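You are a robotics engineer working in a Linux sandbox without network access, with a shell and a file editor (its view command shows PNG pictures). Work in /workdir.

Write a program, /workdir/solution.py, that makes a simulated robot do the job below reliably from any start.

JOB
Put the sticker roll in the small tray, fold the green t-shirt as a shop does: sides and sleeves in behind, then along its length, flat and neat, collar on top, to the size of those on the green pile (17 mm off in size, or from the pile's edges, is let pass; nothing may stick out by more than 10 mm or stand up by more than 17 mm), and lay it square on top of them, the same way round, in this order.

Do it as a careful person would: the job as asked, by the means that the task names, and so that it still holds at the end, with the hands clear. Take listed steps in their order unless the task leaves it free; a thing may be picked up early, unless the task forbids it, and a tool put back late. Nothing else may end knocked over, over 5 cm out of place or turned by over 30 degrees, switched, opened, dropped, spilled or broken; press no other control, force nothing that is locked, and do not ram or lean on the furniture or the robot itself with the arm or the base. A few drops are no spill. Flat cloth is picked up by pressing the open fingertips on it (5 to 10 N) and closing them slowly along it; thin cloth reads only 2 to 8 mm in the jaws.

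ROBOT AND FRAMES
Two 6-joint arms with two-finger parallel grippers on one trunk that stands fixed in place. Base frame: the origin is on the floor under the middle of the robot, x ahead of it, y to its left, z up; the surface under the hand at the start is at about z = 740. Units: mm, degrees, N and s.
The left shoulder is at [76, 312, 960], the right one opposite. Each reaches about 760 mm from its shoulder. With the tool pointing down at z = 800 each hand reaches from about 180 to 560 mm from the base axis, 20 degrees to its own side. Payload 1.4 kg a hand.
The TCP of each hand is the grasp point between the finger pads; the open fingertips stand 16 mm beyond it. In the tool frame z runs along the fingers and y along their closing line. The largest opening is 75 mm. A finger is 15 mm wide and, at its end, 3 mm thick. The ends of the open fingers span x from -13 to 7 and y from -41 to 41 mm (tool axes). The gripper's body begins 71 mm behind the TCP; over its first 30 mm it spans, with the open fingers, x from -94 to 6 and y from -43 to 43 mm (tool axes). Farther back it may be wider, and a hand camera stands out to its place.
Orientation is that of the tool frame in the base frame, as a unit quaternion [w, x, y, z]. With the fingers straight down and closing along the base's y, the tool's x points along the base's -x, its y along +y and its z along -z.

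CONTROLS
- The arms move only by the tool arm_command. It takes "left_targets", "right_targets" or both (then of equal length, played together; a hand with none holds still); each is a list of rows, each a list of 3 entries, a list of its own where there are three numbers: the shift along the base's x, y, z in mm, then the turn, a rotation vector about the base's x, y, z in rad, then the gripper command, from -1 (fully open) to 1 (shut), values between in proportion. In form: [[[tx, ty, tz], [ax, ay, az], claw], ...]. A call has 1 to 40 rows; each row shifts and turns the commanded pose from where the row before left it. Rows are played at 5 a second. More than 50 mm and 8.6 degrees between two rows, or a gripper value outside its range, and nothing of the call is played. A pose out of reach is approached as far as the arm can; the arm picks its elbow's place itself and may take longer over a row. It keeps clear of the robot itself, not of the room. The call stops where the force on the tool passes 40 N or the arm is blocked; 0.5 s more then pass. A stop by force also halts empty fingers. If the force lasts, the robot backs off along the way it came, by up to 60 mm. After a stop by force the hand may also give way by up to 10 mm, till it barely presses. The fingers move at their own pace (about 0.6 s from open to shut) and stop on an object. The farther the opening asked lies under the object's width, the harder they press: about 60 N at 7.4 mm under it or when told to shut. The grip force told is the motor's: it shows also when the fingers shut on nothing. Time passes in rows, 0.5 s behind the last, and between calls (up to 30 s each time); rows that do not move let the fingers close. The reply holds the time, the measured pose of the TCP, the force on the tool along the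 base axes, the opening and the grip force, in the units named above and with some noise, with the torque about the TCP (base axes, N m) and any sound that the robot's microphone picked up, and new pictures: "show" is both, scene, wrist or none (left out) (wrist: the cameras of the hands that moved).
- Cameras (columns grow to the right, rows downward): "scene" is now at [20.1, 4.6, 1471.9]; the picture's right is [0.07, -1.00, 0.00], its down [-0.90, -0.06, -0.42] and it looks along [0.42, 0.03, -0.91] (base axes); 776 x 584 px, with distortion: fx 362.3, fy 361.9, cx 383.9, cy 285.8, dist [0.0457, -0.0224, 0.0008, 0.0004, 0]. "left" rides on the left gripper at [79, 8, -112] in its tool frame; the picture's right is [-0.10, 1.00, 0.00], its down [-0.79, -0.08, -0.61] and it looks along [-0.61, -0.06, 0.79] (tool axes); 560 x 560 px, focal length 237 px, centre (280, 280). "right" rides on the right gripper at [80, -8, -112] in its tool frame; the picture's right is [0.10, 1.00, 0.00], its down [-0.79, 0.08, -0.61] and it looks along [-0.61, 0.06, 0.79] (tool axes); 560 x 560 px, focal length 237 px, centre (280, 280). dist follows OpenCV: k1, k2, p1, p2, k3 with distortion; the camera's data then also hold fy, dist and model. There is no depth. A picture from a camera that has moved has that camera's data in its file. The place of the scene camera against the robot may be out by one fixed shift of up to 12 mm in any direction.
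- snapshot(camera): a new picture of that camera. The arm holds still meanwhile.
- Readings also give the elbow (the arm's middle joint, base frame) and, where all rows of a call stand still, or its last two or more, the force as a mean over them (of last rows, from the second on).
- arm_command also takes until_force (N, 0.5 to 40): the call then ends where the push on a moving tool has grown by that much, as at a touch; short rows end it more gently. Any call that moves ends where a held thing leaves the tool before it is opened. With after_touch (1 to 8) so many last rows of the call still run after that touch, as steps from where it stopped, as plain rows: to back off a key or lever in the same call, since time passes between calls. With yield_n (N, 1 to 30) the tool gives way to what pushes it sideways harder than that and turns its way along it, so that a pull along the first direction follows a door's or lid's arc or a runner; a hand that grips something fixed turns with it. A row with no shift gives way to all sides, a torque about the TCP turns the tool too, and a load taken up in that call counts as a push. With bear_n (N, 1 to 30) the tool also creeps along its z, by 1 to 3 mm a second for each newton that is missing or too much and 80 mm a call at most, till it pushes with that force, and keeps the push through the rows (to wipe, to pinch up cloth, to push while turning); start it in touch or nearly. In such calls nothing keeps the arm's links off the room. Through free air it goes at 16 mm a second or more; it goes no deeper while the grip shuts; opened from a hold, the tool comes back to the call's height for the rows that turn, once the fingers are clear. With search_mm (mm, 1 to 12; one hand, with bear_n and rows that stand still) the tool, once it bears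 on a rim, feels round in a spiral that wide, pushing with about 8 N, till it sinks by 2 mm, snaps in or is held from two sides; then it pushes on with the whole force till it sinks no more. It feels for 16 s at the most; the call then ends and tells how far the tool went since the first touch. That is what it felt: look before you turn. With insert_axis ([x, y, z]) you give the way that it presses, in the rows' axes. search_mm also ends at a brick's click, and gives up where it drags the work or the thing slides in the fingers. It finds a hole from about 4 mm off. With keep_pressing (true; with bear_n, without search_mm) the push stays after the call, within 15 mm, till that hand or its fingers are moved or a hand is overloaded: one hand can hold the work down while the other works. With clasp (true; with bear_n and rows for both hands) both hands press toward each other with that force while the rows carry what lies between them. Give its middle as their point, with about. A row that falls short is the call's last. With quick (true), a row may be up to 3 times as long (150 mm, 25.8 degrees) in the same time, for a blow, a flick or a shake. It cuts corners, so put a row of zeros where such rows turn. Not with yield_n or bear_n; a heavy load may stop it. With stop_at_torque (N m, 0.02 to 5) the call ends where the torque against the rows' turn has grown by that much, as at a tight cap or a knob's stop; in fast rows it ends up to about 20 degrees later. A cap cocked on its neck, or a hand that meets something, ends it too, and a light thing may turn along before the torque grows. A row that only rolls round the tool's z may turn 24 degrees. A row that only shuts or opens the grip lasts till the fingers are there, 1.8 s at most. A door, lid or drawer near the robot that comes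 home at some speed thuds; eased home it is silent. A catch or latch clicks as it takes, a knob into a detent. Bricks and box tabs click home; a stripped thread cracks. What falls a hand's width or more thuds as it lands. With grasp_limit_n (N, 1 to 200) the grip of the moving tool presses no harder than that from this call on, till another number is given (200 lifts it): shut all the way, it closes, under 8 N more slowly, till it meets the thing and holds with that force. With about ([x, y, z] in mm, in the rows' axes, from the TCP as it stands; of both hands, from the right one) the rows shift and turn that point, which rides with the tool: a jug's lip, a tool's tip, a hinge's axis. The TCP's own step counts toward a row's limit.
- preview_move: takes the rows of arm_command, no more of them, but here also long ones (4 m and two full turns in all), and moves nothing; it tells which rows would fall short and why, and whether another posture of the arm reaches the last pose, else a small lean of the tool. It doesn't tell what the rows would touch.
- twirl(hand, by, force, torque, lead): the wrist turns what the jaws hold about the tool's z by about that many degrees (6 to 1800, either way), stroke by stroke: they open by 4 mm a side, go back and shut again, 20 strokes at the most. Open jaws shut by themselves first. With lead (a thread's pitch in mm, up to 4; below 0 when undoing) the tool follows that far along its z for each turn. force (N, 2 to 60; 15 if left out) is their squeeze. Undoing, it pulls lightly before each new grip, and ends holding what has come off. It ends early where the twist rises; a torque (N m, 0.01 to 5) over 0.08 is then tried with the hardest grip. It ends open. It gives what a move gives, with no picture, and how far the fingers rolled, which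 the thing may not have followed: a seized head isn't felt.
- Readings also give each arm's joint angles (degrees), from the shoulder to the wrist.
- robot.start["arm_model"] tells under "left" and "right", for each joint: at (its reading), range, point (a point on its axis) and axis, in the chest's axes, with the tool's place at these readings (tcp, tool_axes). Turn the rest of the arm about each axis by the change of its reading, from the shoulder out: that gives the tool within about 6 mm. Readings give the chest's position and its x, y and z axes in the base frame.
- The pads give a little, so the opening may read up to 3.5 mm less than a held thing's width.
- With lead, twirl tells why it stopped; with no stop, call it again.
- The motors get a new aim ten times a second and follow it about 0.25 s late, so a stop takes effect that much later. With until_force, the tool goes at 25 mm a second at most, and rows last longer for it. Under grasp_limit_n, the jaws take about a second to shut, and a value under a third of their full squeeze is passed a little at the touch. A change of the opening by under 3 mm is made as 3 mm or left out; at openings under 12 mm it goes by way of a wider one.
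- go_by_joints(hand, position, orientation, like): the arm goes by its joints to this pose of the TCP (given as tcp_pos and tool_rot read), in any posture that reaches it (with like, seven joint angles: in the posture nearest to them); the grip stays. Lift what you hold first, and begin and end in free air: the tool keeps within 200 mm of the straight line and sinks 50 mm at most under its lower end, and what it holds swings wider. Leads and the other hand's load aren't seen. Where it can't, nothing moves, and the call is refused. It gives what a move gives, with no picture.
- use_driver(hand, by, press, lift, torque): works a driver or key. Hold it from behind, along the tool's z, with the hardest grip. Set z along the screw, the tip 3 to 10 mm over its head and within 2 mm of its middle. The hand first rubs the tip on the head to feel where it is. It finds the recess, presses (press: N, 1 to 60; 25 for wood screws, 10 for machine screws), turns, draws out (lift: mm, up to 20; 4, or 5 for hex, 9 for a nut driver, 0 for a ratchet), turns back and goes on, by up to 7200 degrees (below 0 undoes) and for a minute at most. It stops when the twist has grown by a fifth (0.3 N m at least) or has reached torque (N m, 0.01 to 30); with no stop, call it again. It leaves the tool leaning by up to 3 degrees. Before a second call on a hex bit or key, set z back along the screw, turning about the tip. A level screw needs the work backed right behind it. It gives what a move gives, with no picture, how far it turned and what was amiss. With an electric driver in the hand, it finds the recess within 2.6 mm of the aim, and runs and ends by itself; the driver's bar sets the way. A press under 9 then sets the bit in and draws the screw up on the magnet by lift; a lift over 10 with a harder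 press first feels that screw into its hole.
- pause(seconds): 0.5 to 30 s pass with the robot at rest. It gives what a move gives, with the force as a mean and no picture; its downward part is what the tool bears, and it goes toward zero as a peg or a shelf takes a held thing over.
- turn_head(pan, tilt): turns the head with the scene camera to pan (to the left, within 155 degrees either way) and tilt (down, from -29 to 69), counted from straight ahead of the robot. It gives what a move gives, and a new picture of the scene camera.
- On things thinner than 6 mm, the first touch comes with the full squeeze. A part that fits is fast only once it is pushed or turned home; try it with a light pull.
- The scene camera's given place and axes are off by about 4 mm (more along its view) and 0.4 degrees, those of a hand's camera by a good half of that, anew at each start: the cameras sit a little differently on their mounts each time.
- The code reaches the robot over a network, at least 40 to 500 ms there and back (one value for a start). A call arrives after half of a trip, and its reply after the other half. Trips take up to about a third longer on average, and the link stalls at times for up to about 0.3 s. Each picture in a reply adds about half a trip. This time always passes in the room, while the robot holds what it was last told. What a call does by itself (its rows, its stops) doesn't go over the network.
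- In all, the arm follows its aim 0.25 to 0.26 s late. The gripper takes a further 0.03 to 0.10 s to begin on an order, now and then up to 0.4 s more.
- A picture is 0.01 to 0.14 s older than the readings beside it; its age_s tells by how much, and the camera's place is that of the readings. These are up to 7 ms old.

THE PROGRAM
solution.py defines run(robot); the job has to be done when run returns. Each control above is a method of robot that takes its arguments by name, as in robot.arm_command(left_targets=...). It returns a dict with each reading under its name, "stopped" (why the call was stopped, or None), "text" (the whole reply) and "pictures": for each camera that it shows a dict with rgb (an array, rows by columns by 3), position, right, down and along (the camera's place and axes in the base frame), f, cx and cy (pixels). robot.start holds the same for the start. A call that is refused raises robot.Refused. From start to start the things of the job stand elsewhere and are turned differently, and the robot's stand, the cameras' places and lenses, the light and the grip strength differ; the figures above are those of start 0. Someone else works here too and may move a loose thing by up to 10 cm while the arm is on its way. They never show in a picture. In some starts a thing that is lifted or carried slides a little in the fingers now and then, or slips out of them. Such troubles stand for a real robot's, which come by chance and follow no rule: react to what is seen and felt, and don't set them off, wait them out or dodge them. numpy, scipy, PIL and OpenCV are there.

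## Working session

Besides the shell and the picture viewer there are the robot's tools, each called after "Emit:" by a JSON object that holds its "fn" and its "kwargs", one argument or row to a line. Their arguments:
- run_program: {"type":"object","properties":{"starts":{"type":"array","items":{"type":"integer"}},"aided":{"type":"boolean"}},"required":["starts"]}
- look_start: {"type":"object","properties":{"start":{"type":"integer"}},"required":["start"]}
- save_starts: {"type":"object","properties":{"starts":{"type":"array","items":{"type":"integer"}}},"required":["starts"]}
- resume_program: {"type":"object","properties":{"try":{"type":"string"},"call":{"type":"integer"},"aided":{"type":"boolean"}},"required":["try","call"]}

Start 0 reads:
time_s: 0.0
left_tcp_pos: [250.3, 480.8, 981.9]
left_tool_rot: [0.0, -0.002, 1.0, 0.01]
left_contact_force: [-0.7, 0.3, 0.2]
left_torque: [0.01, 0.0, 0.02]
left_gripper_width: 74.9
left_gripper_force: 0.1
left_joint angles: [-37.2, 4.6, 0.0, 99.4, 75.4, 90.9, -36.9]
left_elbow: [92.9, 324.8, 1223.0]
right_tcp_pos: [308.3, -125.1, 982.9]
right_tool_rot: [-0.001, -0.002, 1.0, 0.004]
right_contact_force: [0.0, -0.1, 0.2]
right_torque: [0.05, -0.06, -0.03]
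right_gripper_width: 74.9
right_gripper_force: 0.1
right_joint angles: [30.7, 14.9, 0.0, 87.1, 77.8, 89.6, 30.5]
right_elbow: [134.9, -255.0, 1215.1]
chest position: [-0.1, -0.0, 959.9]
chest axes: [[1.0, 0.0, 0.0], [0.0, 1.0, 0.0], [0.0, 0.0, 1.0]]
head pan, tilt: [4.0, 65.1]
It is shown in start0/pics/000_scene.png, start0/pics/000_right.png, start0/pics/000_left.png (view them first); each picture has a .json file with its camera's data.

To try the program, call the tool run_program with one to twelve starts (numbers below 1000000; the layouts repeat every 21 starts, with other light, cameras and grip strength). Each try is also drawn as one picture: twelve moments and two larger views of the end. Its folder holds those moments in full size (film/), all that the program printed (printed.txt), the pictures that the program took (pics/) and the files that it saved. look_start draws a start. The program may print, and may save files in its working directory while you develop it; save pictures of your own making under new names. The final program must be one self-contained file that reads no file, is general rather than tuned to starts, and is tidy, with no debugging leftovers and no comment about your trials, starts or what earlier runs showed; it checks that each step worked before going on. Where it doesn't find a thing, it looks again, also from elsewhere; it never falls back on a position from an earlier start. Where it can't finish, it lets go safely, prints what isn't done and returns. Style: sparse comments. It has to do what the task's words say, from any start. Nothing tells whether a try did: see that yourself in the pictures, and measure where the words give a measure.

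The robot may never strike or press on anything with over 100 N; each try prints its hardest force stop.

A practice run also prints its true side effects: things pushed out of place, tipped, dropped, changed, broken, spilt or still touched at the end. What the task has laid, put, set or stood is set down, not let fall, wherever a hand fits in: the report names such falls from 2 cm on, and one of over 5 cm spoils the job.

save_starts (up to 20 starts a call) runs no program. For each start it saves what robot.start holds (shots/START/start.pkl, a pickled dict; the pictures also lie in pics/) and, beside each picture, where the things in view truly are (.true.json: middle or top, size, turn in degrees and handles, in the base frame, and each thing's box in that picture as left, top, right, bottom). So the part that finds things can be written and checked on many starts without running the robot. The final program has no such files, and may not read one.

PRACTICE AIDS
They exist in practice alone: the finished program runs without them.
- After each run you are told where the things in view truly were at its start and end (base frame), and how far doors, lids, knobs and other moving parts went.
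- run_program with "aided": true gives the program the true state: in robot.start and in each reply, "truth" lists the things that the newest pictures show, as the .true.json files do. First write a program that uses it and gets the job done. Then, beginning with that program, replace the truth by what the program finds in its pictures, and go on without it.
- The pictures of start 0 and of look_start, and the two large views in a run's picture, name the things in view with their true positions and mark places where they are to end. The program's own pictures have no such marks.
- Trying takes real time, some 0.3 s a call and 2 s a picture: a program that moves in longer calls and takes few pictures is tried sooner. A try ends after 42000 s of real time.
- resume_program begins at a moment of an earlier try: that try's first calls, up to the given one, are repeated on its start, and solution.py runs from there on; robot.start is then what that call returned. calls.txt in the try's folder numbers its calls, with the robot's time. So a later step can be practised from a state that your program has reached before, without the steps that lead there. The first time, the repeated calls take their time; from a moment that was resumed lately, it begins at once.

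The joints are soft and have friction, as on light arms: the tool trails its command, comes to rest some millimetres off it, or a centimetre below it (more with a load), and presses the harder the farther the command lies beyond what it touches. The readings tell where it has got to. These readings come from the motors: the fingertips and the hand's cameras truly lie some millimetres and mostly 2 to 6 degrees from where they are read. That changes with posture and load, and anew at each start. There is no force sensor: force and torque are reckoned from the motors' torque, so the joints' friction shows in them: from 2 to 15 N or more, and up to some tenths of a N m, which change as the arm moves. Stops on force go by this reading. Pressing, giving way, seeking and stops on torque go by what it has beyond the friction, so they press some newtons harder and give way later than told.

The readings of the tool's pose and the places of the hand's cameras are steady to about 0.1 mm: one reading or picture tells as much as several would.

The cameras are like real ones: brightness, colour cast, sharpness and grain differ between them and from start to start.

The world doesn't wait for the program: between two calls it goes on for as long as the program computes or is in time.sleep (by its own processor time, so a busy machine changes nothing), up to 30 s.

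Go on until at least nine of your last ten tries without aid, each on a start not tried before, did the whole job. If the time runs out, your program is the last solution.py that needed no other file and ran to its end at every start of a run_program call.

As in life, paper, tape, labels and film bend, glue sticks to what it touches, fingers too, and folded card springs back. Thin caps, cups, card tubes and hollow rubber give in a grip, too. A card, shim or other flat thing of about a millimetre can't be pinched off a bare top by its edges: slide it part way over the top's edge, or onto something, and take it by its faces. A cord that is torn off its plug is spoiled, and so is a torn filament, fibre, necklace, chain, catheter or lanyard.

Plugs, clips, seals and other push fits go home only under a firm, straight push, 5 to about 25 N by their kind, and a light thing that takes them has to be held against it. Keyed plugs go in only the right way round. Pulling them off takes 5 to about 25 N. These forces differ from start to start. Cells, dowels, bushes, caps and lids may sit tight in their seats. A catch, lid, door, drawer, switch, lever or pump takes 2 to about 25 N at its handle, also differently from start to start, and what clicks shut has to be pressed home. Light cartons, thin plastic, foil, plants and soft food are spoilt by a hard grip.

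```bash
cd /workdir; ls -laR . | head -50; cat start0/pics/*.json; nproc; free -g; python3 -V; python3 -c "import cv2, scipy, numpy; print(cv2.__version__, scipy.__version__, numpy.__version__)"; pip list 2>/dev/null
```

```text
.:
total 16
drwxr-xr-x  4 agent agent 4096 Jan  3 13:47 .
drwxr-xr-x 22 root  root  4096 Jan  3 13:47 ..
drwxr-xr-x  2 agent agent 4096 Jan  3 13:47 pics
drwxr-xr-x  3 agent agent 4096 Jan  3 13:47 start0

./pics:
total 8
drwxr-xr-x 2 agent agent 4096 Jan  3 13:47 .
drwxr-xr-x 4 agent agent 4096 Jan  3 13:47 ..

./start0:
total 12
drwxr-xr-x 3 agent agent 4096 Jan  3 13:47 .
drwxr-xr-x 4 agent agent 4096 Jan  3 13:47 ..
drwxr-xr-x 2 agent agent 4096 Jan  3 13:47 pics

./start0/pics:
total 1496
drwxr-xr-x 2 agent agent   4096 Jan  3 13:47 .
drwxr-xr-x 3 agent agent   4096 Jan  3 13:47 ..
-rw-r--r-- 1 agent agent    197 Jan  1  1970 000_left.json
-rw-r--r-- 1 agent agent 446554 Jan  1  1970 000_left.png
-rw-r--r-- 1 agent agent    196 Jan  1  1970 000_right.json
-rw-r--r-- 1 agent agent 435030 Jan  1  1970 000_right.png
-rw-r--r-- 1 agent agent    271 Jan  1  1970 000_scene.json
-rw-r--r-- 1 agent agent 620330 Jan  1  1970 000_scene.png
{"position": [171.5, 484.0, 1094.2], "right": [0.0941, 0.9954, 0.0191], "down": [0.7876, -0.0861, 0.6101], "along": [0.6089, -0.0423, -0.7921], "f": 237.3, "cx": 280.0, "cy": 280.0, "age_s": 0.037}{"position": [229.2, -134.1, 1095.5], "right": [-0.101, 0.9948, 0.0081], "down": [0.7873, 0.0749, 0.6119], "along": [0.6082, 0.0682, -0.7909], "f": 237.3, "cx": 280.0, "cy": 280.0, "age_s": 0.023}{"position": [20.1, 4.6, 1471.9], "right": [0.0703, -0.9975, 0.0], "down": [-0.9045, -0.0637, -0.4217], "along": [0.4207, 0.0296, -0.9067], "f": 362.3, "cx": 383.9, "cy": 285.8, "fy": 361.9, "dist": [0.0457, -0.0224, 0.0008, 0.0004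, 0], "model": "radial", "age_s": 0.032}2
               total        used        free      shared  buff/cache   available
Mem:               3           0           3           0           0           3
Swap:              0           0           0
Python 3.13.15
4.12.0 1.16.1 2.3.5
```

View /workdir/start0/pics/000_scene.png

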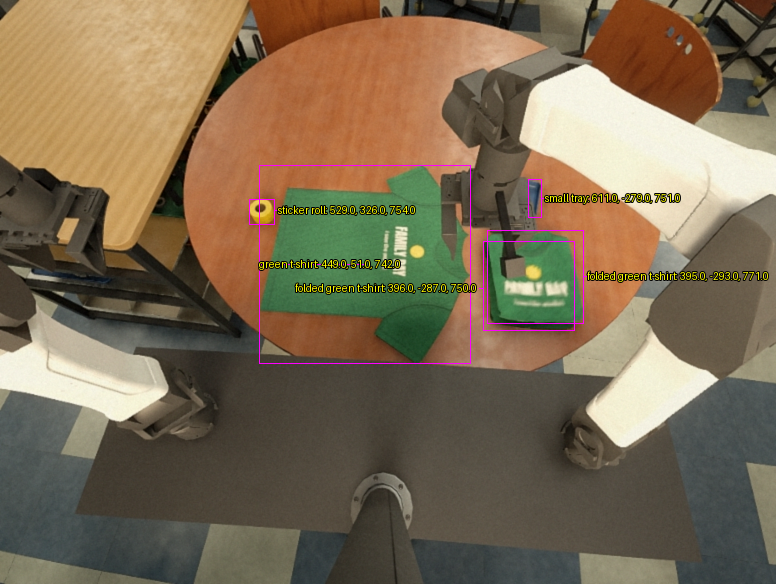

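View /workdir/start0/pics/000_right.png

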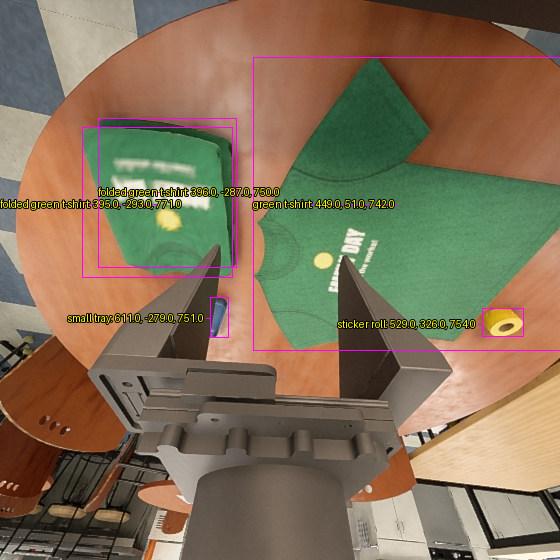

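View /workdir/start0/pics/000_left.png

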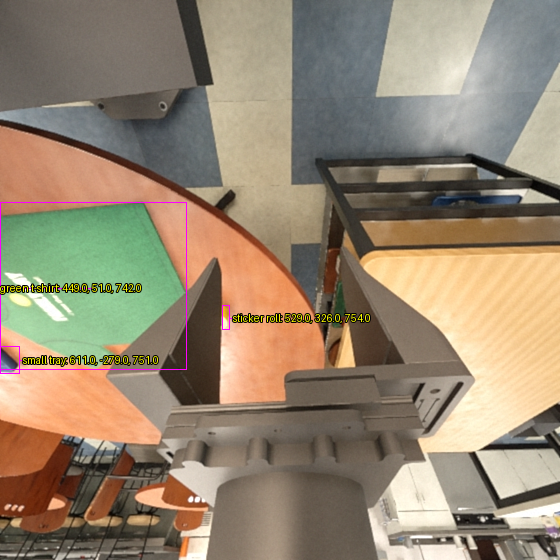

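Emit:
{"fn": "save_starts", "kwargs": {
  "starts": [0,1,2,3,4,5,6,7,8,9,10,11,12,13,14,15,16,17,18,19]
}}

```text
shots/0: start.pkl, pics/000_scene.true.json, pics/000_right.true.json, pics/000_left.true.json
shots/1: start.pkl, pics/000_scene.true.json, pics/000_right.true.json, pics/000_left.true.json
shots/2: start.pkl, pics/000_scene.true.json, pics/000_right.true.json, pics/000_left.true.json
shots/3: start.pkl, pics/000_scene.true.json, pics/000_right.true.json, pics/000_left.true.json
shots/4: start.pkl, pics/000_scene.true.json, pics/000_right.true.json, pics/000_left.true.json
shots/5: start.pkl, pics/000_scene.true.json, pics/000_right.true.json, pics/000_left.true.json
shots/6: start.pkl, pics/000_scene.true.json, pics/000_right.true.json, pics/000_left.true.json
shots/7: start.pkl, pics/000_scene.true.json, pics/000_right.true.json, pics/000_left.true.json
shots/8: start.pkl, pics/000_scene.true.json, pics/000_right.true.json, pics/000_left.true.json
shots/9: start.pkl, pics/000_scene.true.json, pics/000_right.true.json, pics/000_left.true.json
shots/10: start.pkl, pics/000_scene.true.json, pics/000_right.true.json, pics/000_left.true.json
shots/11: start.pkl, pics/000_scene.true.json, pics/000_right.true.json, pics/000_left.true.json
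shots/12: start.pkl, pics/000_scene.true.json, pics/000_right.true.json, pics/000_left.true.json
shots/13: start.pkl, pics/000_scene.true.json, pics/000_right.true.json, pics/000_left.true.json
shots/14: start.pkl, pics/000_scene.true.json, pics/000_right.true.json, pics/000_left.true.json
shots/15: start.pkl, pics/000_scene.true.json, pics/000_right.true.json, pics/000_left.true.json
shots/16: start.pkl, pics/000_scene.true.json, pics/000_right.true.json, pics/000_left.true.json
shots/17: start.pkl, pics/000_scene.true.json, pics/000_right.true.json, pics/000_left.true.json
shots/18: start.pkl, pics/000_scene.true.json, pics/000_right.true.json, pics/000_left.true.json
shots/19: start.pkl, pics/000_scene.true.json, pics/000_right.true.json, pics/000_left.true.json
```

Emit:
{"fn": "look_start", "kwargs": {
  "start": 1
}}

```text
time_s: 0.0
left_tcp_pos: [317.1, 101.3, 952.8]
left_tool_rot: [-0.001, 0.002, 1.0, -0.003]
left_contact_force: [-0.1, 0.2, -0.6]
left_torque: [-0.01, -0.01, 0.0]
left_gripper_width: 75.1
left_gripper_force: 0.0
left_joint angles: [33.3, 19.6, 0.0, 87.8, 72.5, 89.6, 33.1]
left_elbow: [151.0, 240.1, 1208.9]
right_tcp_pos: [351.9, -177.6, 951.9]
right_tool_rot: [-0.001, 0.0, 1.0, 0.004]
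right_contact_force: [1.6, -0.2, -0.5]
right_torque: [0.06, 0.01, 0.01]
right_gripper_width: 75.1
right_gripper_force: 0.0
right_joint angles: [19.8, 19.0, 0.0, 88.8, 72.2, 89.5, 19.9]
right_elbow: [158.9, -264.1, 1210.1]
chest position: [-0.1, 0.0, 960.0]
chest axes: [[1.0, 0.0, 0.0], [0.0, 1.0, 0.0], [0.0, 0.0, 1.0]]
head pan, tilt: [-3.7, 62.9]
pictures: runs/002_start1/pics/000_scene.png, runs/002_start1/pics/000_right.png, runs/002_start1/pics/000_left.png
```

```bash
cd /workdir; ls shots/0 shots/0/pics; cat shots/0/pics/000_scene.true.json; echo; python3 -c "
import pickle
d=pickle.load(open('shots/0/start.pkl','rb'))
for k,v in d.items():
    if k=='pictures':
        for c,p in v.items(): print(c,{a:(b if a!='rgb' else b.shape) for a,b in p.items()})
    else: print(k,repr(v))
"
cat > mont.py <<'E'
import sys,cv2,numpy as np
def mont(files,out,cols=4,w=500,labels=None):
    ims=[]
    for i,f in enumerate(files):
        im=cv2.imread(f) if isinstance(f,str) else f
        h=int(im.shape[0]*w/im.shape[1])
        im=cv2.resize(im,(w,h),interpolation=cv2.INTER_AREA if w<im.shape[1] else cv2.INTER_CUBIC)
        lab=labels[i] if labels else (f[-28:] if isinstance(f,str) else str(i))
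        cv2.putText(im,lab,(4,16),0,0.5,(0,0,0),3);cv2.putText(im,lab,(4,16),0,0.5,(255,255,255),1)
        ims.append(im)
    H=max(i.shape[0] for i in ims)
    rows=(len(ims)+cols-1)//cols
    o=np.zeros((rows*H,cols*w,3),np.uint8)
    for i,im in enumerate(ims):
        o[i//cols*H:i//cols*H+im.shape[0],i%cols*w:i%cols*w+w]=im
    cv2.imwrite(out,o)
if __name__=='__main__':
    mont(sys.argv[4:],sys.argv[1],int(sys.argv[2]),int(sys.argv[3]))
E
python3 - <<'E'
import sys; sys.path.insert(0,'/workdir')
from mont import *
import pickle
ims=[pickle.load(open(f'/workdir/shots/{i}/start.pkl','rb'))['pictures']['scene']['rgb'][:,:,::-1].copy() for i in range(20)]
mont(ims,'/workdir/pics/all.png',5,400)
E
```

```text
shots/0:
pics
start.pkl

shots/0/pics:
000_left.json
000_left.png
000_left.true.json
000_right.json
000_right.png
000_right.true.json
000_scene.json
000_scene.png
000_scene.true.json
{"time_s": 0.0, "things": [{"name": "sticker roll", "centre": [529.0, 326.0, 754.0], "size": [52.0, 52.0, 28.0], "yaw": 89.0, "tilt": 0, "foot_top_z": [740.0, 768.0], "box": [249, 199, 274, 224]}, {"name": "green t-shirt", "centre": [449.0, 51.0, 742.0], "corners": [[196.0, -63.0, 743.0], [701.0, -63.0, 743.0], [615.0, 283.0, 742.0], [282.0, 283.0, 742.0]], "top_z": 748.0, "own_corners": [[615.0, 283.0, 742.0], [282.0, 283.0, 742.0], [196.0, -63.0, 743.0], [701.0, -63.0, 743.0]], "lies_open": 1.0, "neck": [448.0, -151.0, 742.0], "box": [259, 165, 470, 363]}, {"name": "folded green t-shirt", "centre": [395.0, -293.0, 771.0], "size": [189.0, 229.0, 21.0], "yaw": -88.0, "tilt": 0, "foot_top_z": [761.0, 782.0], "box": [487, 230, 583, 323]}, {"name": "folded green t-shirt", "centre": [396.0, -287.0, 750.0], "size": [189.0, 229.0, 21.0], "yaw": -91.0, "tilt": 0, "foot_top_z": [738.0, 762.0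], "box": [483, 241, 574, 330]}, {"name": "small tray", "centre": [611.0, -279.0, 751.0], "size": [110.0, 110.0, 22.0], "yaw": 167.0, "tilt": 0, "foot_top_z": [740.0, 762.0], "box": [528, 179, 541, 217]}]}
stopped None
text 'time_s: 0.0\nleft_tcp_pos: [250.3, 480.8, 981.9]\nleft_tool_rot: [0.0, -0.002, 1.0, 0.01]\nleft_contact_force: [-0.7, 0.3, 0.2]\nleft_torque: [0.01, 0.0, 0.02]\nleft_gripper_width: 74.9\nleft_gripper_force: 0.1\nleft_joint angles: [-37.2, 4.6, 0.0, 99.4, 75.4, 90.9, -36.9]\nleft_elbow: [92.9, 324.8, 1223.0]\nright_tcp_pos: [308.3, -125.1, 982.9]\nright_tool_rot: [-0.001, -0.002, 1.0, 0.004]\nright_contact_force: [0.0, -0.1, 0.2]\nright_torque: [0.05, -0.06, -0.03]\nright_gripper_width: 74.9\nright_gripper_force: 0.1\nright_joint angles: [30.7, 14.9, 0.0, 87.1, 77.8, 89.6, 30.5]\nright_elbow: [134.9, -255.0, 1215.1]\nchest position: [-0.1, -0.0, 959.9]\nchest axes: [[1.0, 0.0, 0.0], [0.0, 1.0, 0.0], [0.0, 0.0, 1.0]]\nhead pan, tilt: [4.0, 65.1]'
time_s 0.0
left_tcp_pos [250.3, 480.8, 981.9]
left_tool_rot [0.0, -0.002, 1.0, 0.01]
left_contact_force [-0.7, 0.3, 0.2]
left_torque [0.01, 0.0, 0.02]
left_gripper_width 74.9
left_gripper_force 0.1
left_joint angles [-37.2, 4.6, 0.0, 99.4, 75.4, 90.9, -36.9]
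left_elbow [92.9, 324.8, 1223.0]
right_tcp_pos [308.3, -125.1, 982.9]
right_tool_rot [-0.001, -0.002, 1.0, 0.004]
right_contact_force [0.0, -0.1, 0.2]
right_torque [0.05, -0.06, -0.03]
right_gripper_width 74.9
right_gripper_force 0.1
right_joint angles [30.7, 14.9, 0.0, 87.1, 77.8, 89.6, 30.5]
right_elbow [134.9, -255.0, 1215.1]
chest position [-0.1, -0.0, 959.9]
chest axes [[1.0, 0.0, 0.0], [0.0, 1.0, 0.0], [0.0, 0.0, 1.0]]
head pan, tilt [4.0, 65.1]
scene {'position': array([  20.1,    4.6, 1471.9]), 'right': array([ 0.0703, -0.9975,  0.    ]), 'down': array([-0.9045, -0.0637, -0.4217]), 'along': array([ 0.4207,  0.0296, -0.9067]), 'f': 362.3, 'cx': 383.9, 'cy': 285.8, 'fy': 361.9, 'dist': array([ 0.0457, -0.0224,  0.0008,  0.0004,  0.    ]), 'model': 'radial', 'age_s': 0.032, 'rgb': (584, 776, 3)}
right {'position': array([ 229.2, -134.1, 1095.5]), 'right': array([-0.101 ,  0.9948,  0.0081]), 'down': array([0.7873, 0.0749, 0.6119]), 'along': array([ 0.6082,  0.0682, -0.7909]), 'f': 237.3, 'cx': 280.0, 'cy': 280.0, 'age_s': 0.023, 'rgb': (560, 560, 3)}
left {'position': array([ 171.5,  484. , 1094.2]), 'right': array([0.0941, 0.9954, 0.0191]), 'down': array([ 0.7876, -0.0861,  0.6101]), 'along': array([ 0.6089, -0.0423, -0.7921]), 'f': 237.3, 'cx': 280.0, 'cy': 280.0, 'age_s': 0.037, 'rgb': (560, 560, 3)}
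arm_model {'left': {'at': [-37.16, 4.59, 0.0, 99.4, 75.37, 90.91, -36.94], 'range': [[-148.0, 173.0], [-88.0, 118.0], [0.0, 0.0], [2.0, 175.0], [-88.0, 88.0], [2.0, 178.0], [-118.0, 118.0]], 'point': [[60.0, 300.0, -40.9], [76.0, 312.1, 0.0], [76.0, 312.1, 0.0], [92.8, 324.8, 263.2], [293.8, 477.2, 262.1], [325.9, 501.6, 188.6], [294.4, 478.4, 152.8]], 'axis': [[0.0, 0.0, -1.0], [-0.604, 0.797, 0.0], [0.0, 0.0, 0.0], [-0.604, 0.797, 0.0], [-0.604, 0.797, 0.0], [0.7969, 0.604, 0.0111], [0.0007, -0.0193, 0.9998]], 'slides': [False, False, False, False, False, False, False], 'tcp': [250.3, 480.7, 21.9], 'tool_axes': [[-1.0, -0.0039, 0.0007], [-0.0038, 0.9998, 0.0193], [-0.0007, 0.0193, -0.9998]]}, 'right': {'at': [30.7, 14.88, 0.0, 87.09, 77.85, 89.57, 30.49], 'range': [[-148.0, 173.0], [-88.0, 118.0], [0.0, 0.0], [2.0, 175.0], [-88.0, 88.0], [2.0, 178.0], [-118.0, 118.0]], 'point': [[60.0, -300.0, -40.9], [77.2, -289.8, 0.0], [77.2, -289.8, 0.0], [135.5, -255.2, 255.2], [352.2, -126.4, 263.1], [386.4, -106.2, 189.2], [352.4, -126.0, 153.8]], 'axis': [[0.0, 0.0, 1.0], [-0.5106, 0.8598, 0.0], [0.0, 0.0, 0.0], [-0.5106, 0.8598, 0.0], [-0.5106, 0.8598, 0.0], [-0.8598, -0.5106, -0.0033], [-0.001, 0.0081, -1.0]], 'slides': [False, False, False, False, False, False, False], 'tcp': [308.3, -125.1, 22.8], 'tool_axes': [[-1.0, -0.0038, 0.001], [-0.0038, 1.0, 0.0081], [-0.001, 0.0081, -1.0]]}}
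```

View /workdir/pics/all.png

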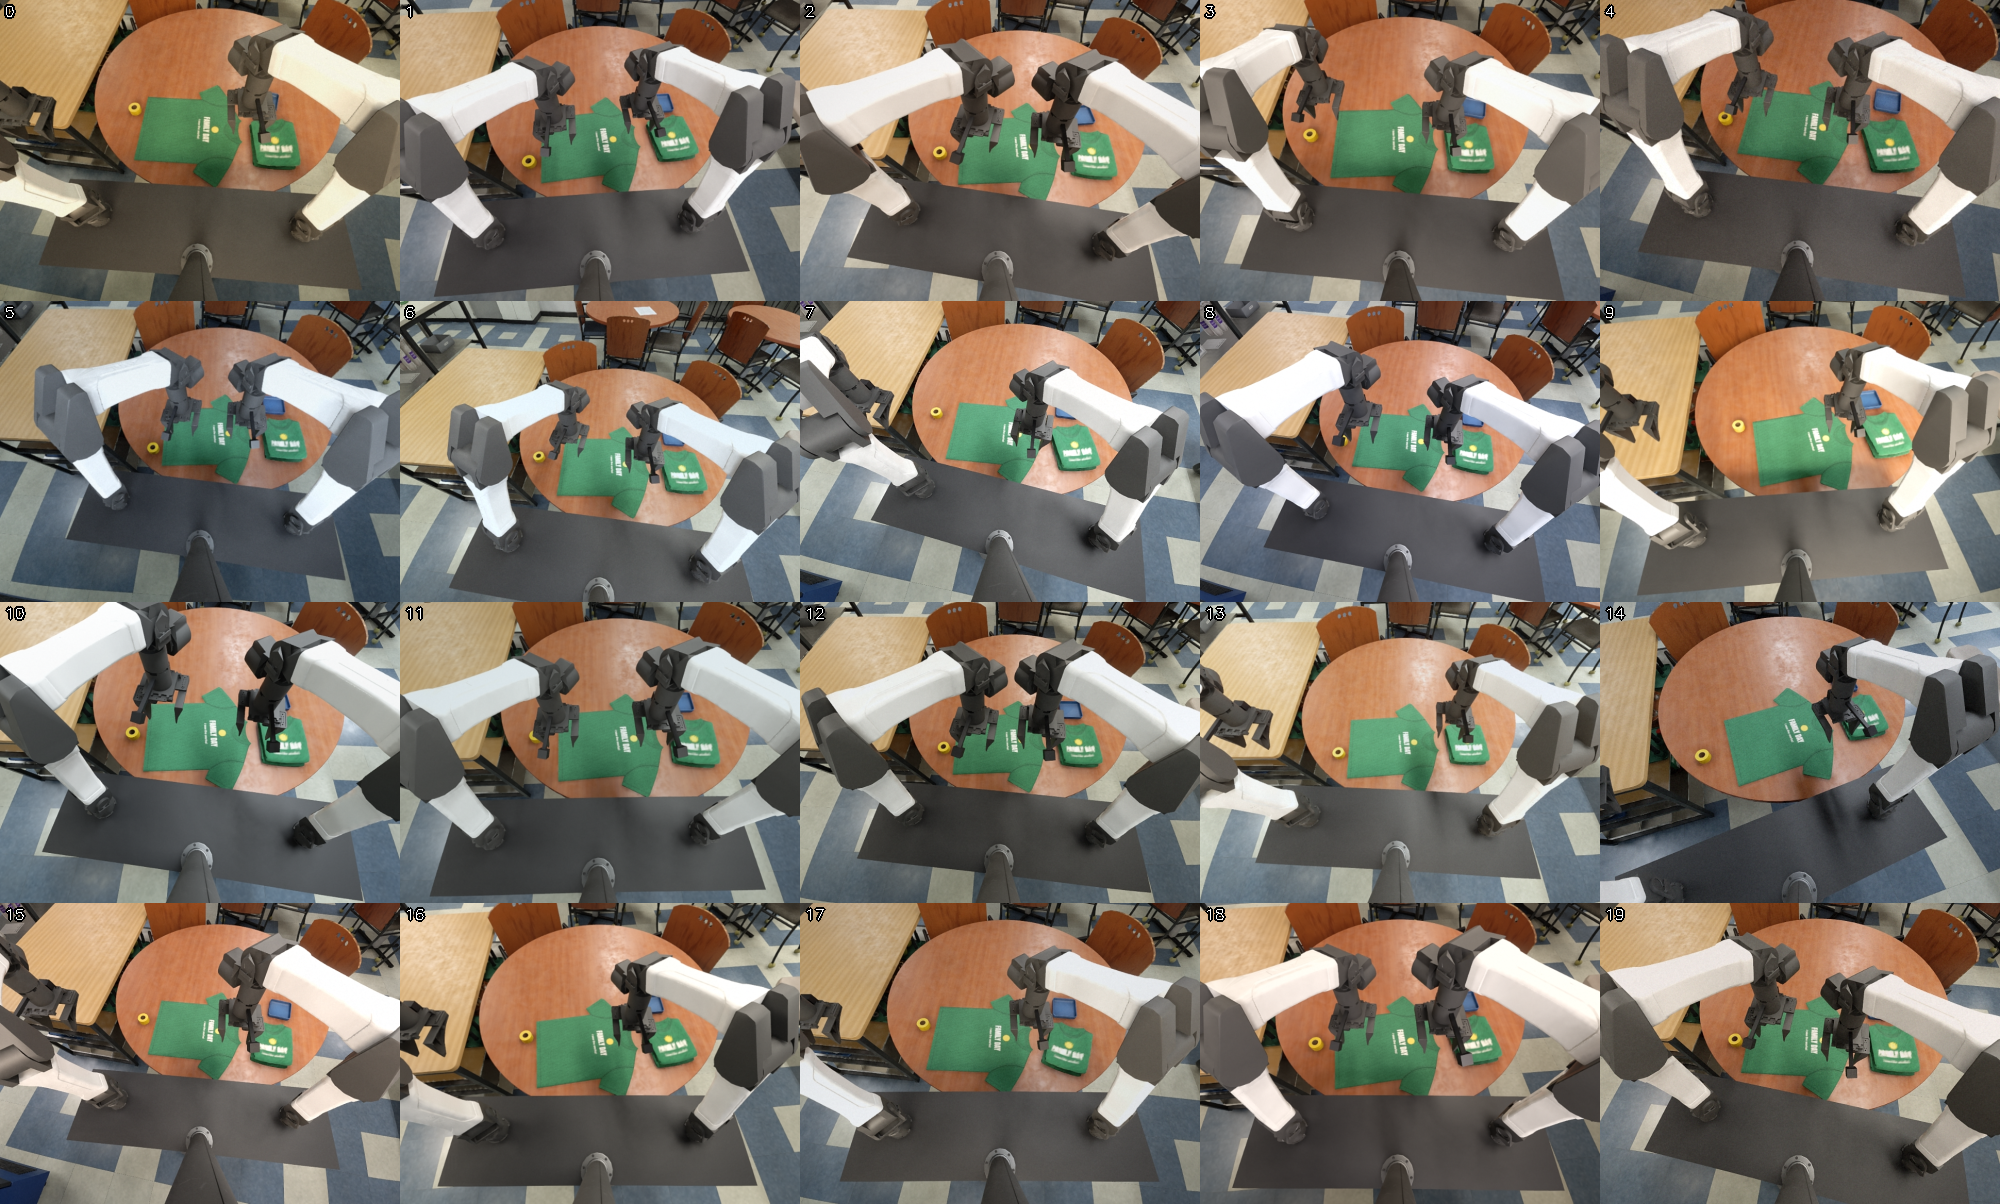

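```bash
cd /workdir; python3 - <<'E'
import json,numpy as np,pickle
for i in range(20):
    T={}
    for c in ('scene','left','right'):
        for t in json.load(open(f'shots/{i}/pics/000_{c}.true.json'))['things']:
            T[(t['name'],t['centre'][2]>760)]=t
    s=T[('green t-shirt',False)]
    oc=np.array(s['own_corners']);hem=(oc[0]+oc[1])/2;n=np.array(s['neck'])
    ax=n-hem
    r=T.get(('sticker roll',False),{});tr=T.get(('small tray',False),{});p=T.get(('folded green t-shirt',True),{});p2=T.get(('folded green t-shirt',False),{})
    d=pickle.load(open(f'shots/{i}/start.pkl','rb'))
    print(i,'shirt',s['centre'][:2],'ang %.1f len %.0f hemw %.0f span %.0f'%(np.degrees(np.arctan2(ax[1],ax[0])),np.linalg.norm(ax),np.linalg.norm(oc[0]-oc[1]),np.linalg.norm(oc[2]-oc[3])),'roll',r.get('centre'),r.get('size'),'tray',tr.get('centre'),tr.get('yaw'),'pile',p.get('centre'),p.get('size'),p.get('yaw'),p2.get('centre'),p2.get('yaw'), d['pictures']['scene']['position'],d['pictures']['scene']['f'], len(T))
E
python3 - <<'E'
import cv2,pickle
for i in (0,15,4):
    d=pickle.load(open(f'/workdir/shots/{i}/start.pkl','rb'))
    im=d['pictures']['scene']['rgb'][:,:,::-1]
    cv2.imwrite(f'/workdir/pics/z{i}.png',cv2.resize(im[130:400,220:640],None,fx=3.5,fy=3.5,interpolation=cv2.INTER_CUBIC))
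d=pickle.load(open(f'/workdir/shots/0/start.pkl','rb'))
cv2.imwrite(f'/workdir/pics/zr.png',cv2.resize(d['pictures']['right']['rgb'][40:380,50:560,::-1],None,fx=3,fy=3,interpolation=cv2.INTER_CUBIC))
E
```

```text
0 shirt [449.0, 51.0] ang -90.1 len 434 hemw 333 span 505 roll [529.0, 326.0, 754.0] [52.0, 52.0, 28.0] tray [611.0, -279.0, 751.0] 167.0 pile [395.0, -293.0, 771.0] [189.0, 229.0, 21.0] -88.0 [396.0, -287.0, 750.0] -91.0 [  20.1    4.6 1471.9] 362.3 5Traceback (most recent call last):
  File "<stdin>", line 6, in <module>
KeyError: 'centre'
```

View /workdir/pics/z15.png

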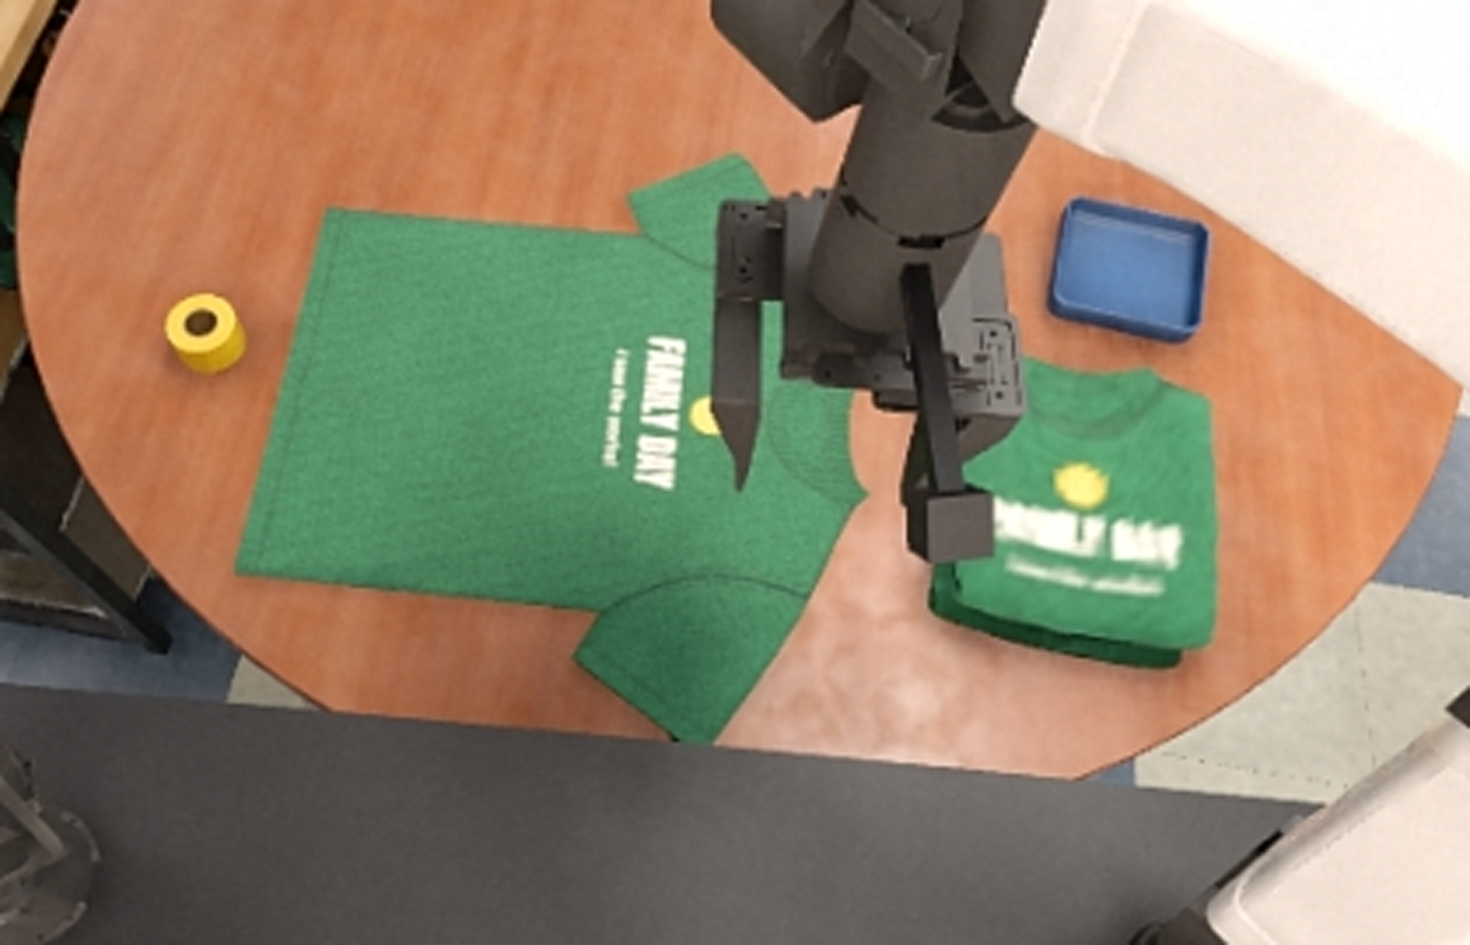

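View /workdir/pics/zr.png

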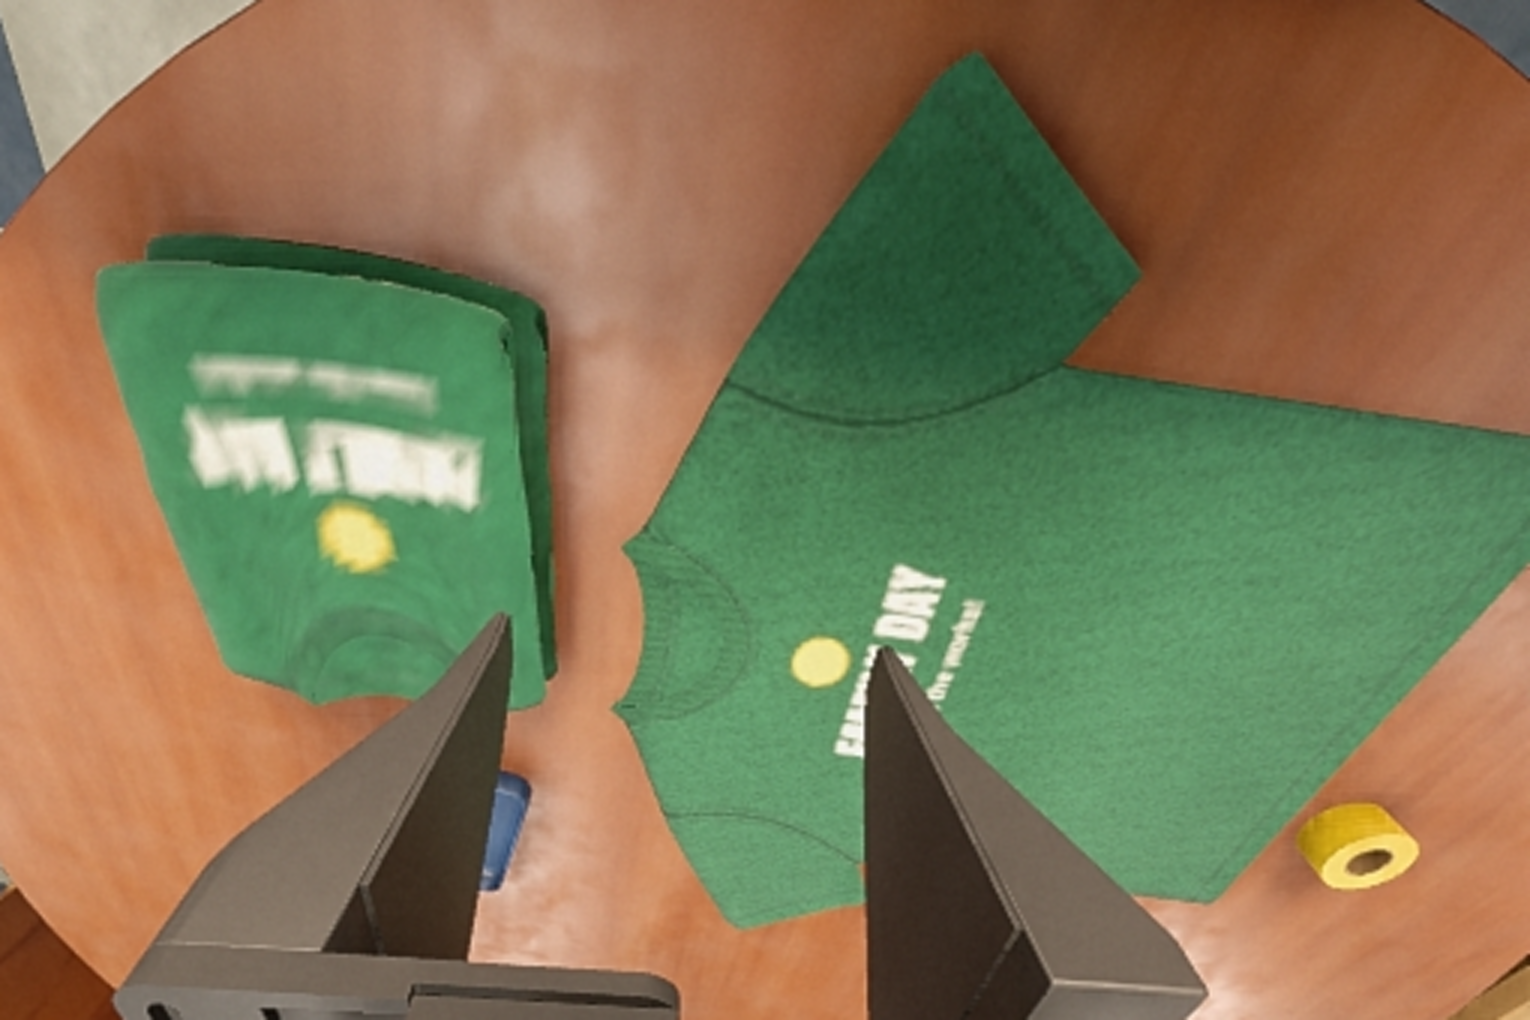

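```bash
cd /workdir; cat shots/1/pics/000_scene.true.json; echo; python3 - <<'E'
import json,numpy as np,pickle
for i in range(20):
    T={}
    for c in ('scene','left','right'):
        for t in json.load(open(f'shots/{i}/pics/000_{c}.true.json'))['things']:
            if 'centre' not in t: 
                continue
            T[(t['name'],t['centre'][2]>761)]=t
    s=T[('green t-shirt',False)]
    oc=np.array(s['own_corners']);hem=(oc[0]+oc[1])/2;n=np.array(s['neck'])
    ax=n-hem
    r=T.get(('sticker roll',False),{});tr=T.get(('small tray',False),{});p=T.get(('folded green t-shirt',True),{});p2=T.get(('folded green t-shirt',False),{})
    d=pickle.load(open(f'shots/{i}/start.pkl','rb'))
    f=lambda v: None if v is None else [int(x) for x in v]
    print(i,'shirt',f(s['centre']),'ang %.1f len %.0f hemw %.0f span %.0f'%(np.degrees(np.arctan2(ax[1],ax[0])),np.linalg.norm(ax),np.linalg.norm(oc[0]-oc[1]),np.linalg.norm(oc[2]-oc[3])),'roll',f(r.get('centre')),f(r.get('size')),'tray',f(tr.get('centre')),f(tr.get('size')),tr.get('yaw'),'pile',f(p.get('centre')),f(p.get('size')),p.get('yaw'),f(p2.get('centre')),p2.get('yaw'), len(T))
    print('      ',d['pictures']['scene']['position'],d['pictures']['scene']['f'],d['head pan, tilt'],d['left_tcp_pos'],d['right_tcp_pos'],d['chest position'])
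E
```

```text
{"time_s": 0.0, "things": [{"name": "sticker roll", "centre": [339.0, 261.0, 754.0], "size": [52.0, 52.0, 28.0], "yaw": 170.0, "tilt": 0, "foot_top_z": [740.0, 768.0], "box": [237, 301, 265, 328]}, {"name": "prize dish", "top": [627.0, -376.0, 744.0], "size": [104.0, 104.0], "yaw": -180.0}, {"name": "green t-shirt", "centre": [427.0, -12.0, 742.0], "corners": [[184.0, -144.0, 743.0], [687.0, -109.0, 743.0], [577.0, 231.0, 742.0], [245.0, 208.0, 742.0]], "top_z": 748.0, "own_corners": [[577.0, 231.0, 742.0], [245.0, 208.0, 742.0], [184.0, -144.0, 743.0], [687.0, -109.0, 743.0]], "lies_open": 1.0, "neck": [442.0, -214.0, 742.0], "box": [273, 189, 467, 372]}, {"name": "folded green t-shirt", "centre": [424.0, -375.0, 771.0], "size": [189.0, 229.0, 21.0], "yaw": -83.0, "tilt": 0, "foot_top_z": [761.0, 782.0], "box": [479, 222, 580, 309]}, {"name": "folded green t-shirt", "centre": [424.0, -367.0, 750.0], "size": [189.0, 229.0, 21.0], "yaw": -86.0, "tilt": 0, "foot_top_z": [738.0, 762.0], "box": [476, 240, 573, 314]}, {"name": "small tray", "centre": [627.0, -376.0, 751.0], "size": [110.0, 110.0, 22.0], "yaw": -180.0, "tilt": 0, "foot_top_z": [740.0, 762.0], "box": [497, 181, 531, 218]}]}
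0 shirt [449, 51, 742] ang -90.1 len 434 hemw 333 span 505 roll [529, 326, 754] [52, 52, 28] tray [611, -279, 751] [110, 110, 22] 167.0 pile [395, -293, 771] [189, 229, 21] -88.0 [396, -287, 750] -91.0 5
       [  20.1    4.6 1471.9] 362.3 [4.0, 65.1] [250.3, 480.8, 981.9] [308.3, -125.1, 982.9] [-0.1, -0.0, 959.9]
1 shirt [427, -12, 742] ang -85.9 len 435 hemw 333 span 504 roll [339, 261, 754] [52, 52, 28] tray [627, -376, 751] [110, 110, 22] -180.0 pile [424, -375, 771] [189, 229, 21] -83.0 [424, -367, 750] -86.0 5
       [  23.1   -4.5 1474.5] 345.9 [-3.7, 62.9] [317.1, 101.3, 952.8] [351.9, -177.6, 951.9] [-0.1, 0.0, 960.0]
2 shirt [405, 5, 742] ang -79.2 len 435 hemw 333 span 505 roll [323, 312, 754] [52, 52, 28] tray None None None pile [423, -343, 771] [189, 229, 21] -85.0 [421, -342, 750] -88.0 4
       [  23.2   10.5 1475.1] 342.8 [8.6, 62.4] [251.2, 107.7, 1013.9] [254.7, -95.5, 1006.0] [-0.1, -0.0, 959.9]
3 shirt [415, 85, 742] ang -83.2 len 434 hemw 333 span 505 roll [402, 421, 754] [52, 52, 28] tray [621, -303, 751] [110, 110, 22] 170.0 pile [406, -259, 771] [189, 229, 21] -86.0 [405, -256, 750] -89.0 5
       [  21.7    5.4 1473.2] 362.4 [4.5, 63.9] [376.9, 282.8, 952.0] [315.8, -103.6, 951.6] [-0.0, -0.1, 960.0]
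4 shirt [439, 47, 742] ang -91.0 len 435 hemw 333 span 505 roll [425, 365, 754] [52, 52, 28] tray [601, -327, 751] [110, 110, 22] 173.0 pile [386, -316, 771] [189, 229, 21] -77.0 [384, -309, 750] -80.0 5
       [  17.8    7.6 1470.4] 375.6 [6.7, 66.4] [350.1, 183.4, 952.4] [315.9, -95.4, 952.0] [-0.1, -0.0, 960.0]
5 shirt [435, 8, 742] ang -81.9 len 435 hemw 332 span 505 roll [315, 269, 754] [52, 52, 28] tray [649, -321, 751] [110, 110, 22] -179.0 pile [443, -347, 771] [189, 229, 21] -85.0 [441, -345, 750] -88.0 5
       [  19.5    8.6 1471.8] 311.8 [7.4, 65.1] [312.1, 112.5, 952.5] [314.2, -108.9, 952.1] [-0.0, -0.0, 960.0]
6 shirt [444, 15, 742] ang -83.7 len 435 hemw 333 span 504 roll [437, 368, 754] [52, 52, 28] tray None None None pile [451, -349, 771] [189, 229, 21] -84.0 [451, -344, 750] -86.0 4
       [  32.6    9.2 1484.1] 312.9 [6.7, 55.5] [361.0, 165.5, 951.6] [315.9, -105.3, 952.2] [0.0, -0.0, 960.1]
7 shirt [416, 119, 742] ang -81.7 len 435 hemw 333 span 504 roll [441, 458, 754] [52, 52, 28] tray [636, -193, 751] [110, 110, 22] -175.0 pile [423, -240, 771] [189, 229, 21] -70.0 [421, -232, 750] -72.0 5
       [  17.2   16.3 1471.2] 322.3 [14.4, 65.7] [210.9, 510.7, 978.4] [271.7, -10.4, 952.7] [0.1, -0.0, 960.0]
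8 shirt [455, 59, 742] ang -85.6 len 434 hemw 333 span 505 roll [394, 363, 754] [52, 52, 28] tray [657, -303, 751] [110, 110, 22] -180.0 pile [450, -291, 771] [189, 229, 21] -91.0 [448, -290, 750] -94.0 5
       [  23.1   11.3 1475.1] 311.3 [9.3, 62.4] [282.2, 177.0, 1010.8] [318.4, -95.6, 952.3] [0.1, -0.2, 960.2]
9 shirt [422, -74, 742] ang -81.9 len 435 hemw 333 span 505 roll [525, 240, 754] [52, 52, 28] tray [646, -423, 751] [110, 110, 22] -176.0 pile [437, -443, 771] [189, 229, 21] -81.0 [437, -437, 750] -84.0 6
       [  21.7   -4.9 1473.4] 343.7 [-4.1, 63.9] [356.8, 478.4, 952.9] [349.3, -182.8, 951.9] [0.1, 0.0, 960.1]
10 shirt [417, 49, 742] ang -81.1 len 434 hemw 333 span 505 roll [374, 333, 754] [52, 52, 28] tray [632, -282, 751] [110, 110, 22] -170.0 pile [428, -297, 771] [189, 229, 21] -84.0 [426, -295, 750] -87.0 5
       [  18.7    8.1 1471. ] 364.7 [7.1, 65.8] [301.9, 140.9, 1021.8] [302.7, -131.4, 987.3] [0.1, -0.1, 960.2]
11 shirt [438, -67, 742] ang -85.8 len 435 hemw 333 span 504 roll [457, 261, 754] [52, 52, 28] tray None None None pile [423, -410, 771] [189, 229, 21] -95.0 [421, -412, 750] -98.0 4
       [  23.7   -1.7 1474.9] 371.2 [-1.4, 62.6] [311.4, 116.3, 952.0] [288.0, -168.8, 992.1] [0.0, 0.0, 960.0]
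12 shirt [437, 29, 742] ang -82.6 len 435 hemw 333 span 504 roll [368, 304, 754] [52, 52, 28] tray None None None pile [448, -333, 771] [189, 229, 21] -85.0 [446, -330, 750] -87.0 4
       [  22.5    6.2 1474.1] 319.6 [5.2, 63.3] [255.6, 94.4, 1013.6] [267.2, -75.4, 1021.9] [0.2, 0.2, 960.1]
13 shirt [421, 31, 742] ang -83.1 len 435 hemw 333 span 506 roll [349, 299, 754] [52, 52, 28] tray [639, -322, 751] [110, 110, 22] -177.0 pile [437, -323, 771] [189, 229, 21] -86.0 [435, -319, 750] -89.0 5
       [  22.2    3.1 1473.6] 312.2 [2.6, 63.7] [259.6, 471.8, 996.0] [350.6, -179.6, 952.0] [-0.0, 0.1, 960.1]
14 shirt [487, -137, 742] ang -91.8 len 434 hemw 333 span 504 roll [501, 201, 754] [52, 52, 28] tray None None None pile [446, -491, 771] [189, 229, 21] -96.0 [445, -489, 750] -99.0 4
       [  20.3  -25.9 1476.2] 380.1 [-21.3, 61.5] [298.1, 405.1, 950.4] [287.3, -269.9, 952.1] [-0.0, -0.1, 960.1]
15 shirt [447, 44, 742] ang -91.1 len 435 hemw 333 span 505 roll [477, 339, 754] [52, 52, 28] tray None None None pile [394, -313, 771] [189, 229, 21] -96.0 [392, -311, 750] -98.0 4
       [  18.8    6.3 1471.1] 312.0 [5.6, 65.8] [257.1, 468.0, 1012.4] [257.8, -86.2, 1016.2] [-0.1, -0.1, 960.0]
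16 shirt [419, 39, 742] ang -81.3 len 434 hemw 333 span 505 roll [454, 321, 754] [52, 52, 28] tray [642, -269, 751] [110, 110, 22] -175.0 pile [430, -314, 771] [189, 229, 21] -75.0 [429, -305, 750] -78.0 5
       [  22.3    0.  1473.7] 354.1 [0.0, 63.6] [252.2, 479.4, 1005.8] [313.5, -111.6, 952.4] [-0.1, -0.0, 959.9]
17 shirt [438, 66, 742] ang -92.2 len 435 hemw 333 span 504 roll [498, 348, 754] [52, 52, 28] tray [597, -317, 751] [110, 110, 22] 174.0 pile [383, -299, 771] [189, 229, 21] -109.0 [382, -298, 750] -112.0 5
       [2.1800e+01 2.0000e-01 1.4732e+03] 353.2 [0.2, 63.9] [306.6, 549.4, 952.6] [318.4, -96.6, 952.2] [-0.2, -0.0, 960.1]
18 shirt [412, 42, 742] ang -80.9 len 434 hemw 333 span 504 roll [405, 351, 754] [52, 52, 28] tray None None None pile [433, -318, 771] [189, 229, 21] -79.0 [433, -311, 750] -81.0 4
       [2.1900e+01 1.0000e-01 1.4733e+03] 362.3 [0.1, 63.9] [309.8, 127.8, 953.1] [250.3, -108.8, 1022.2] [0.1, -0.0, 960.1]
19 shirt [427, 90, 742] ang -80.9 len 434 hemw 333 span 504 roll [358, 361, 754] [52, 52, 28] tray None None None pile [462, -289, 771] [189, 229, 21] -82.0 [461, -284, 750] -84.0 4
       [  21.3   14.8 1474.2] 369.1 [12.4, 63.1] [289.9, 159.4, 980.2] [265.6, -56.5, 952.9] [-0.1, -0.1, 959.9]
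```

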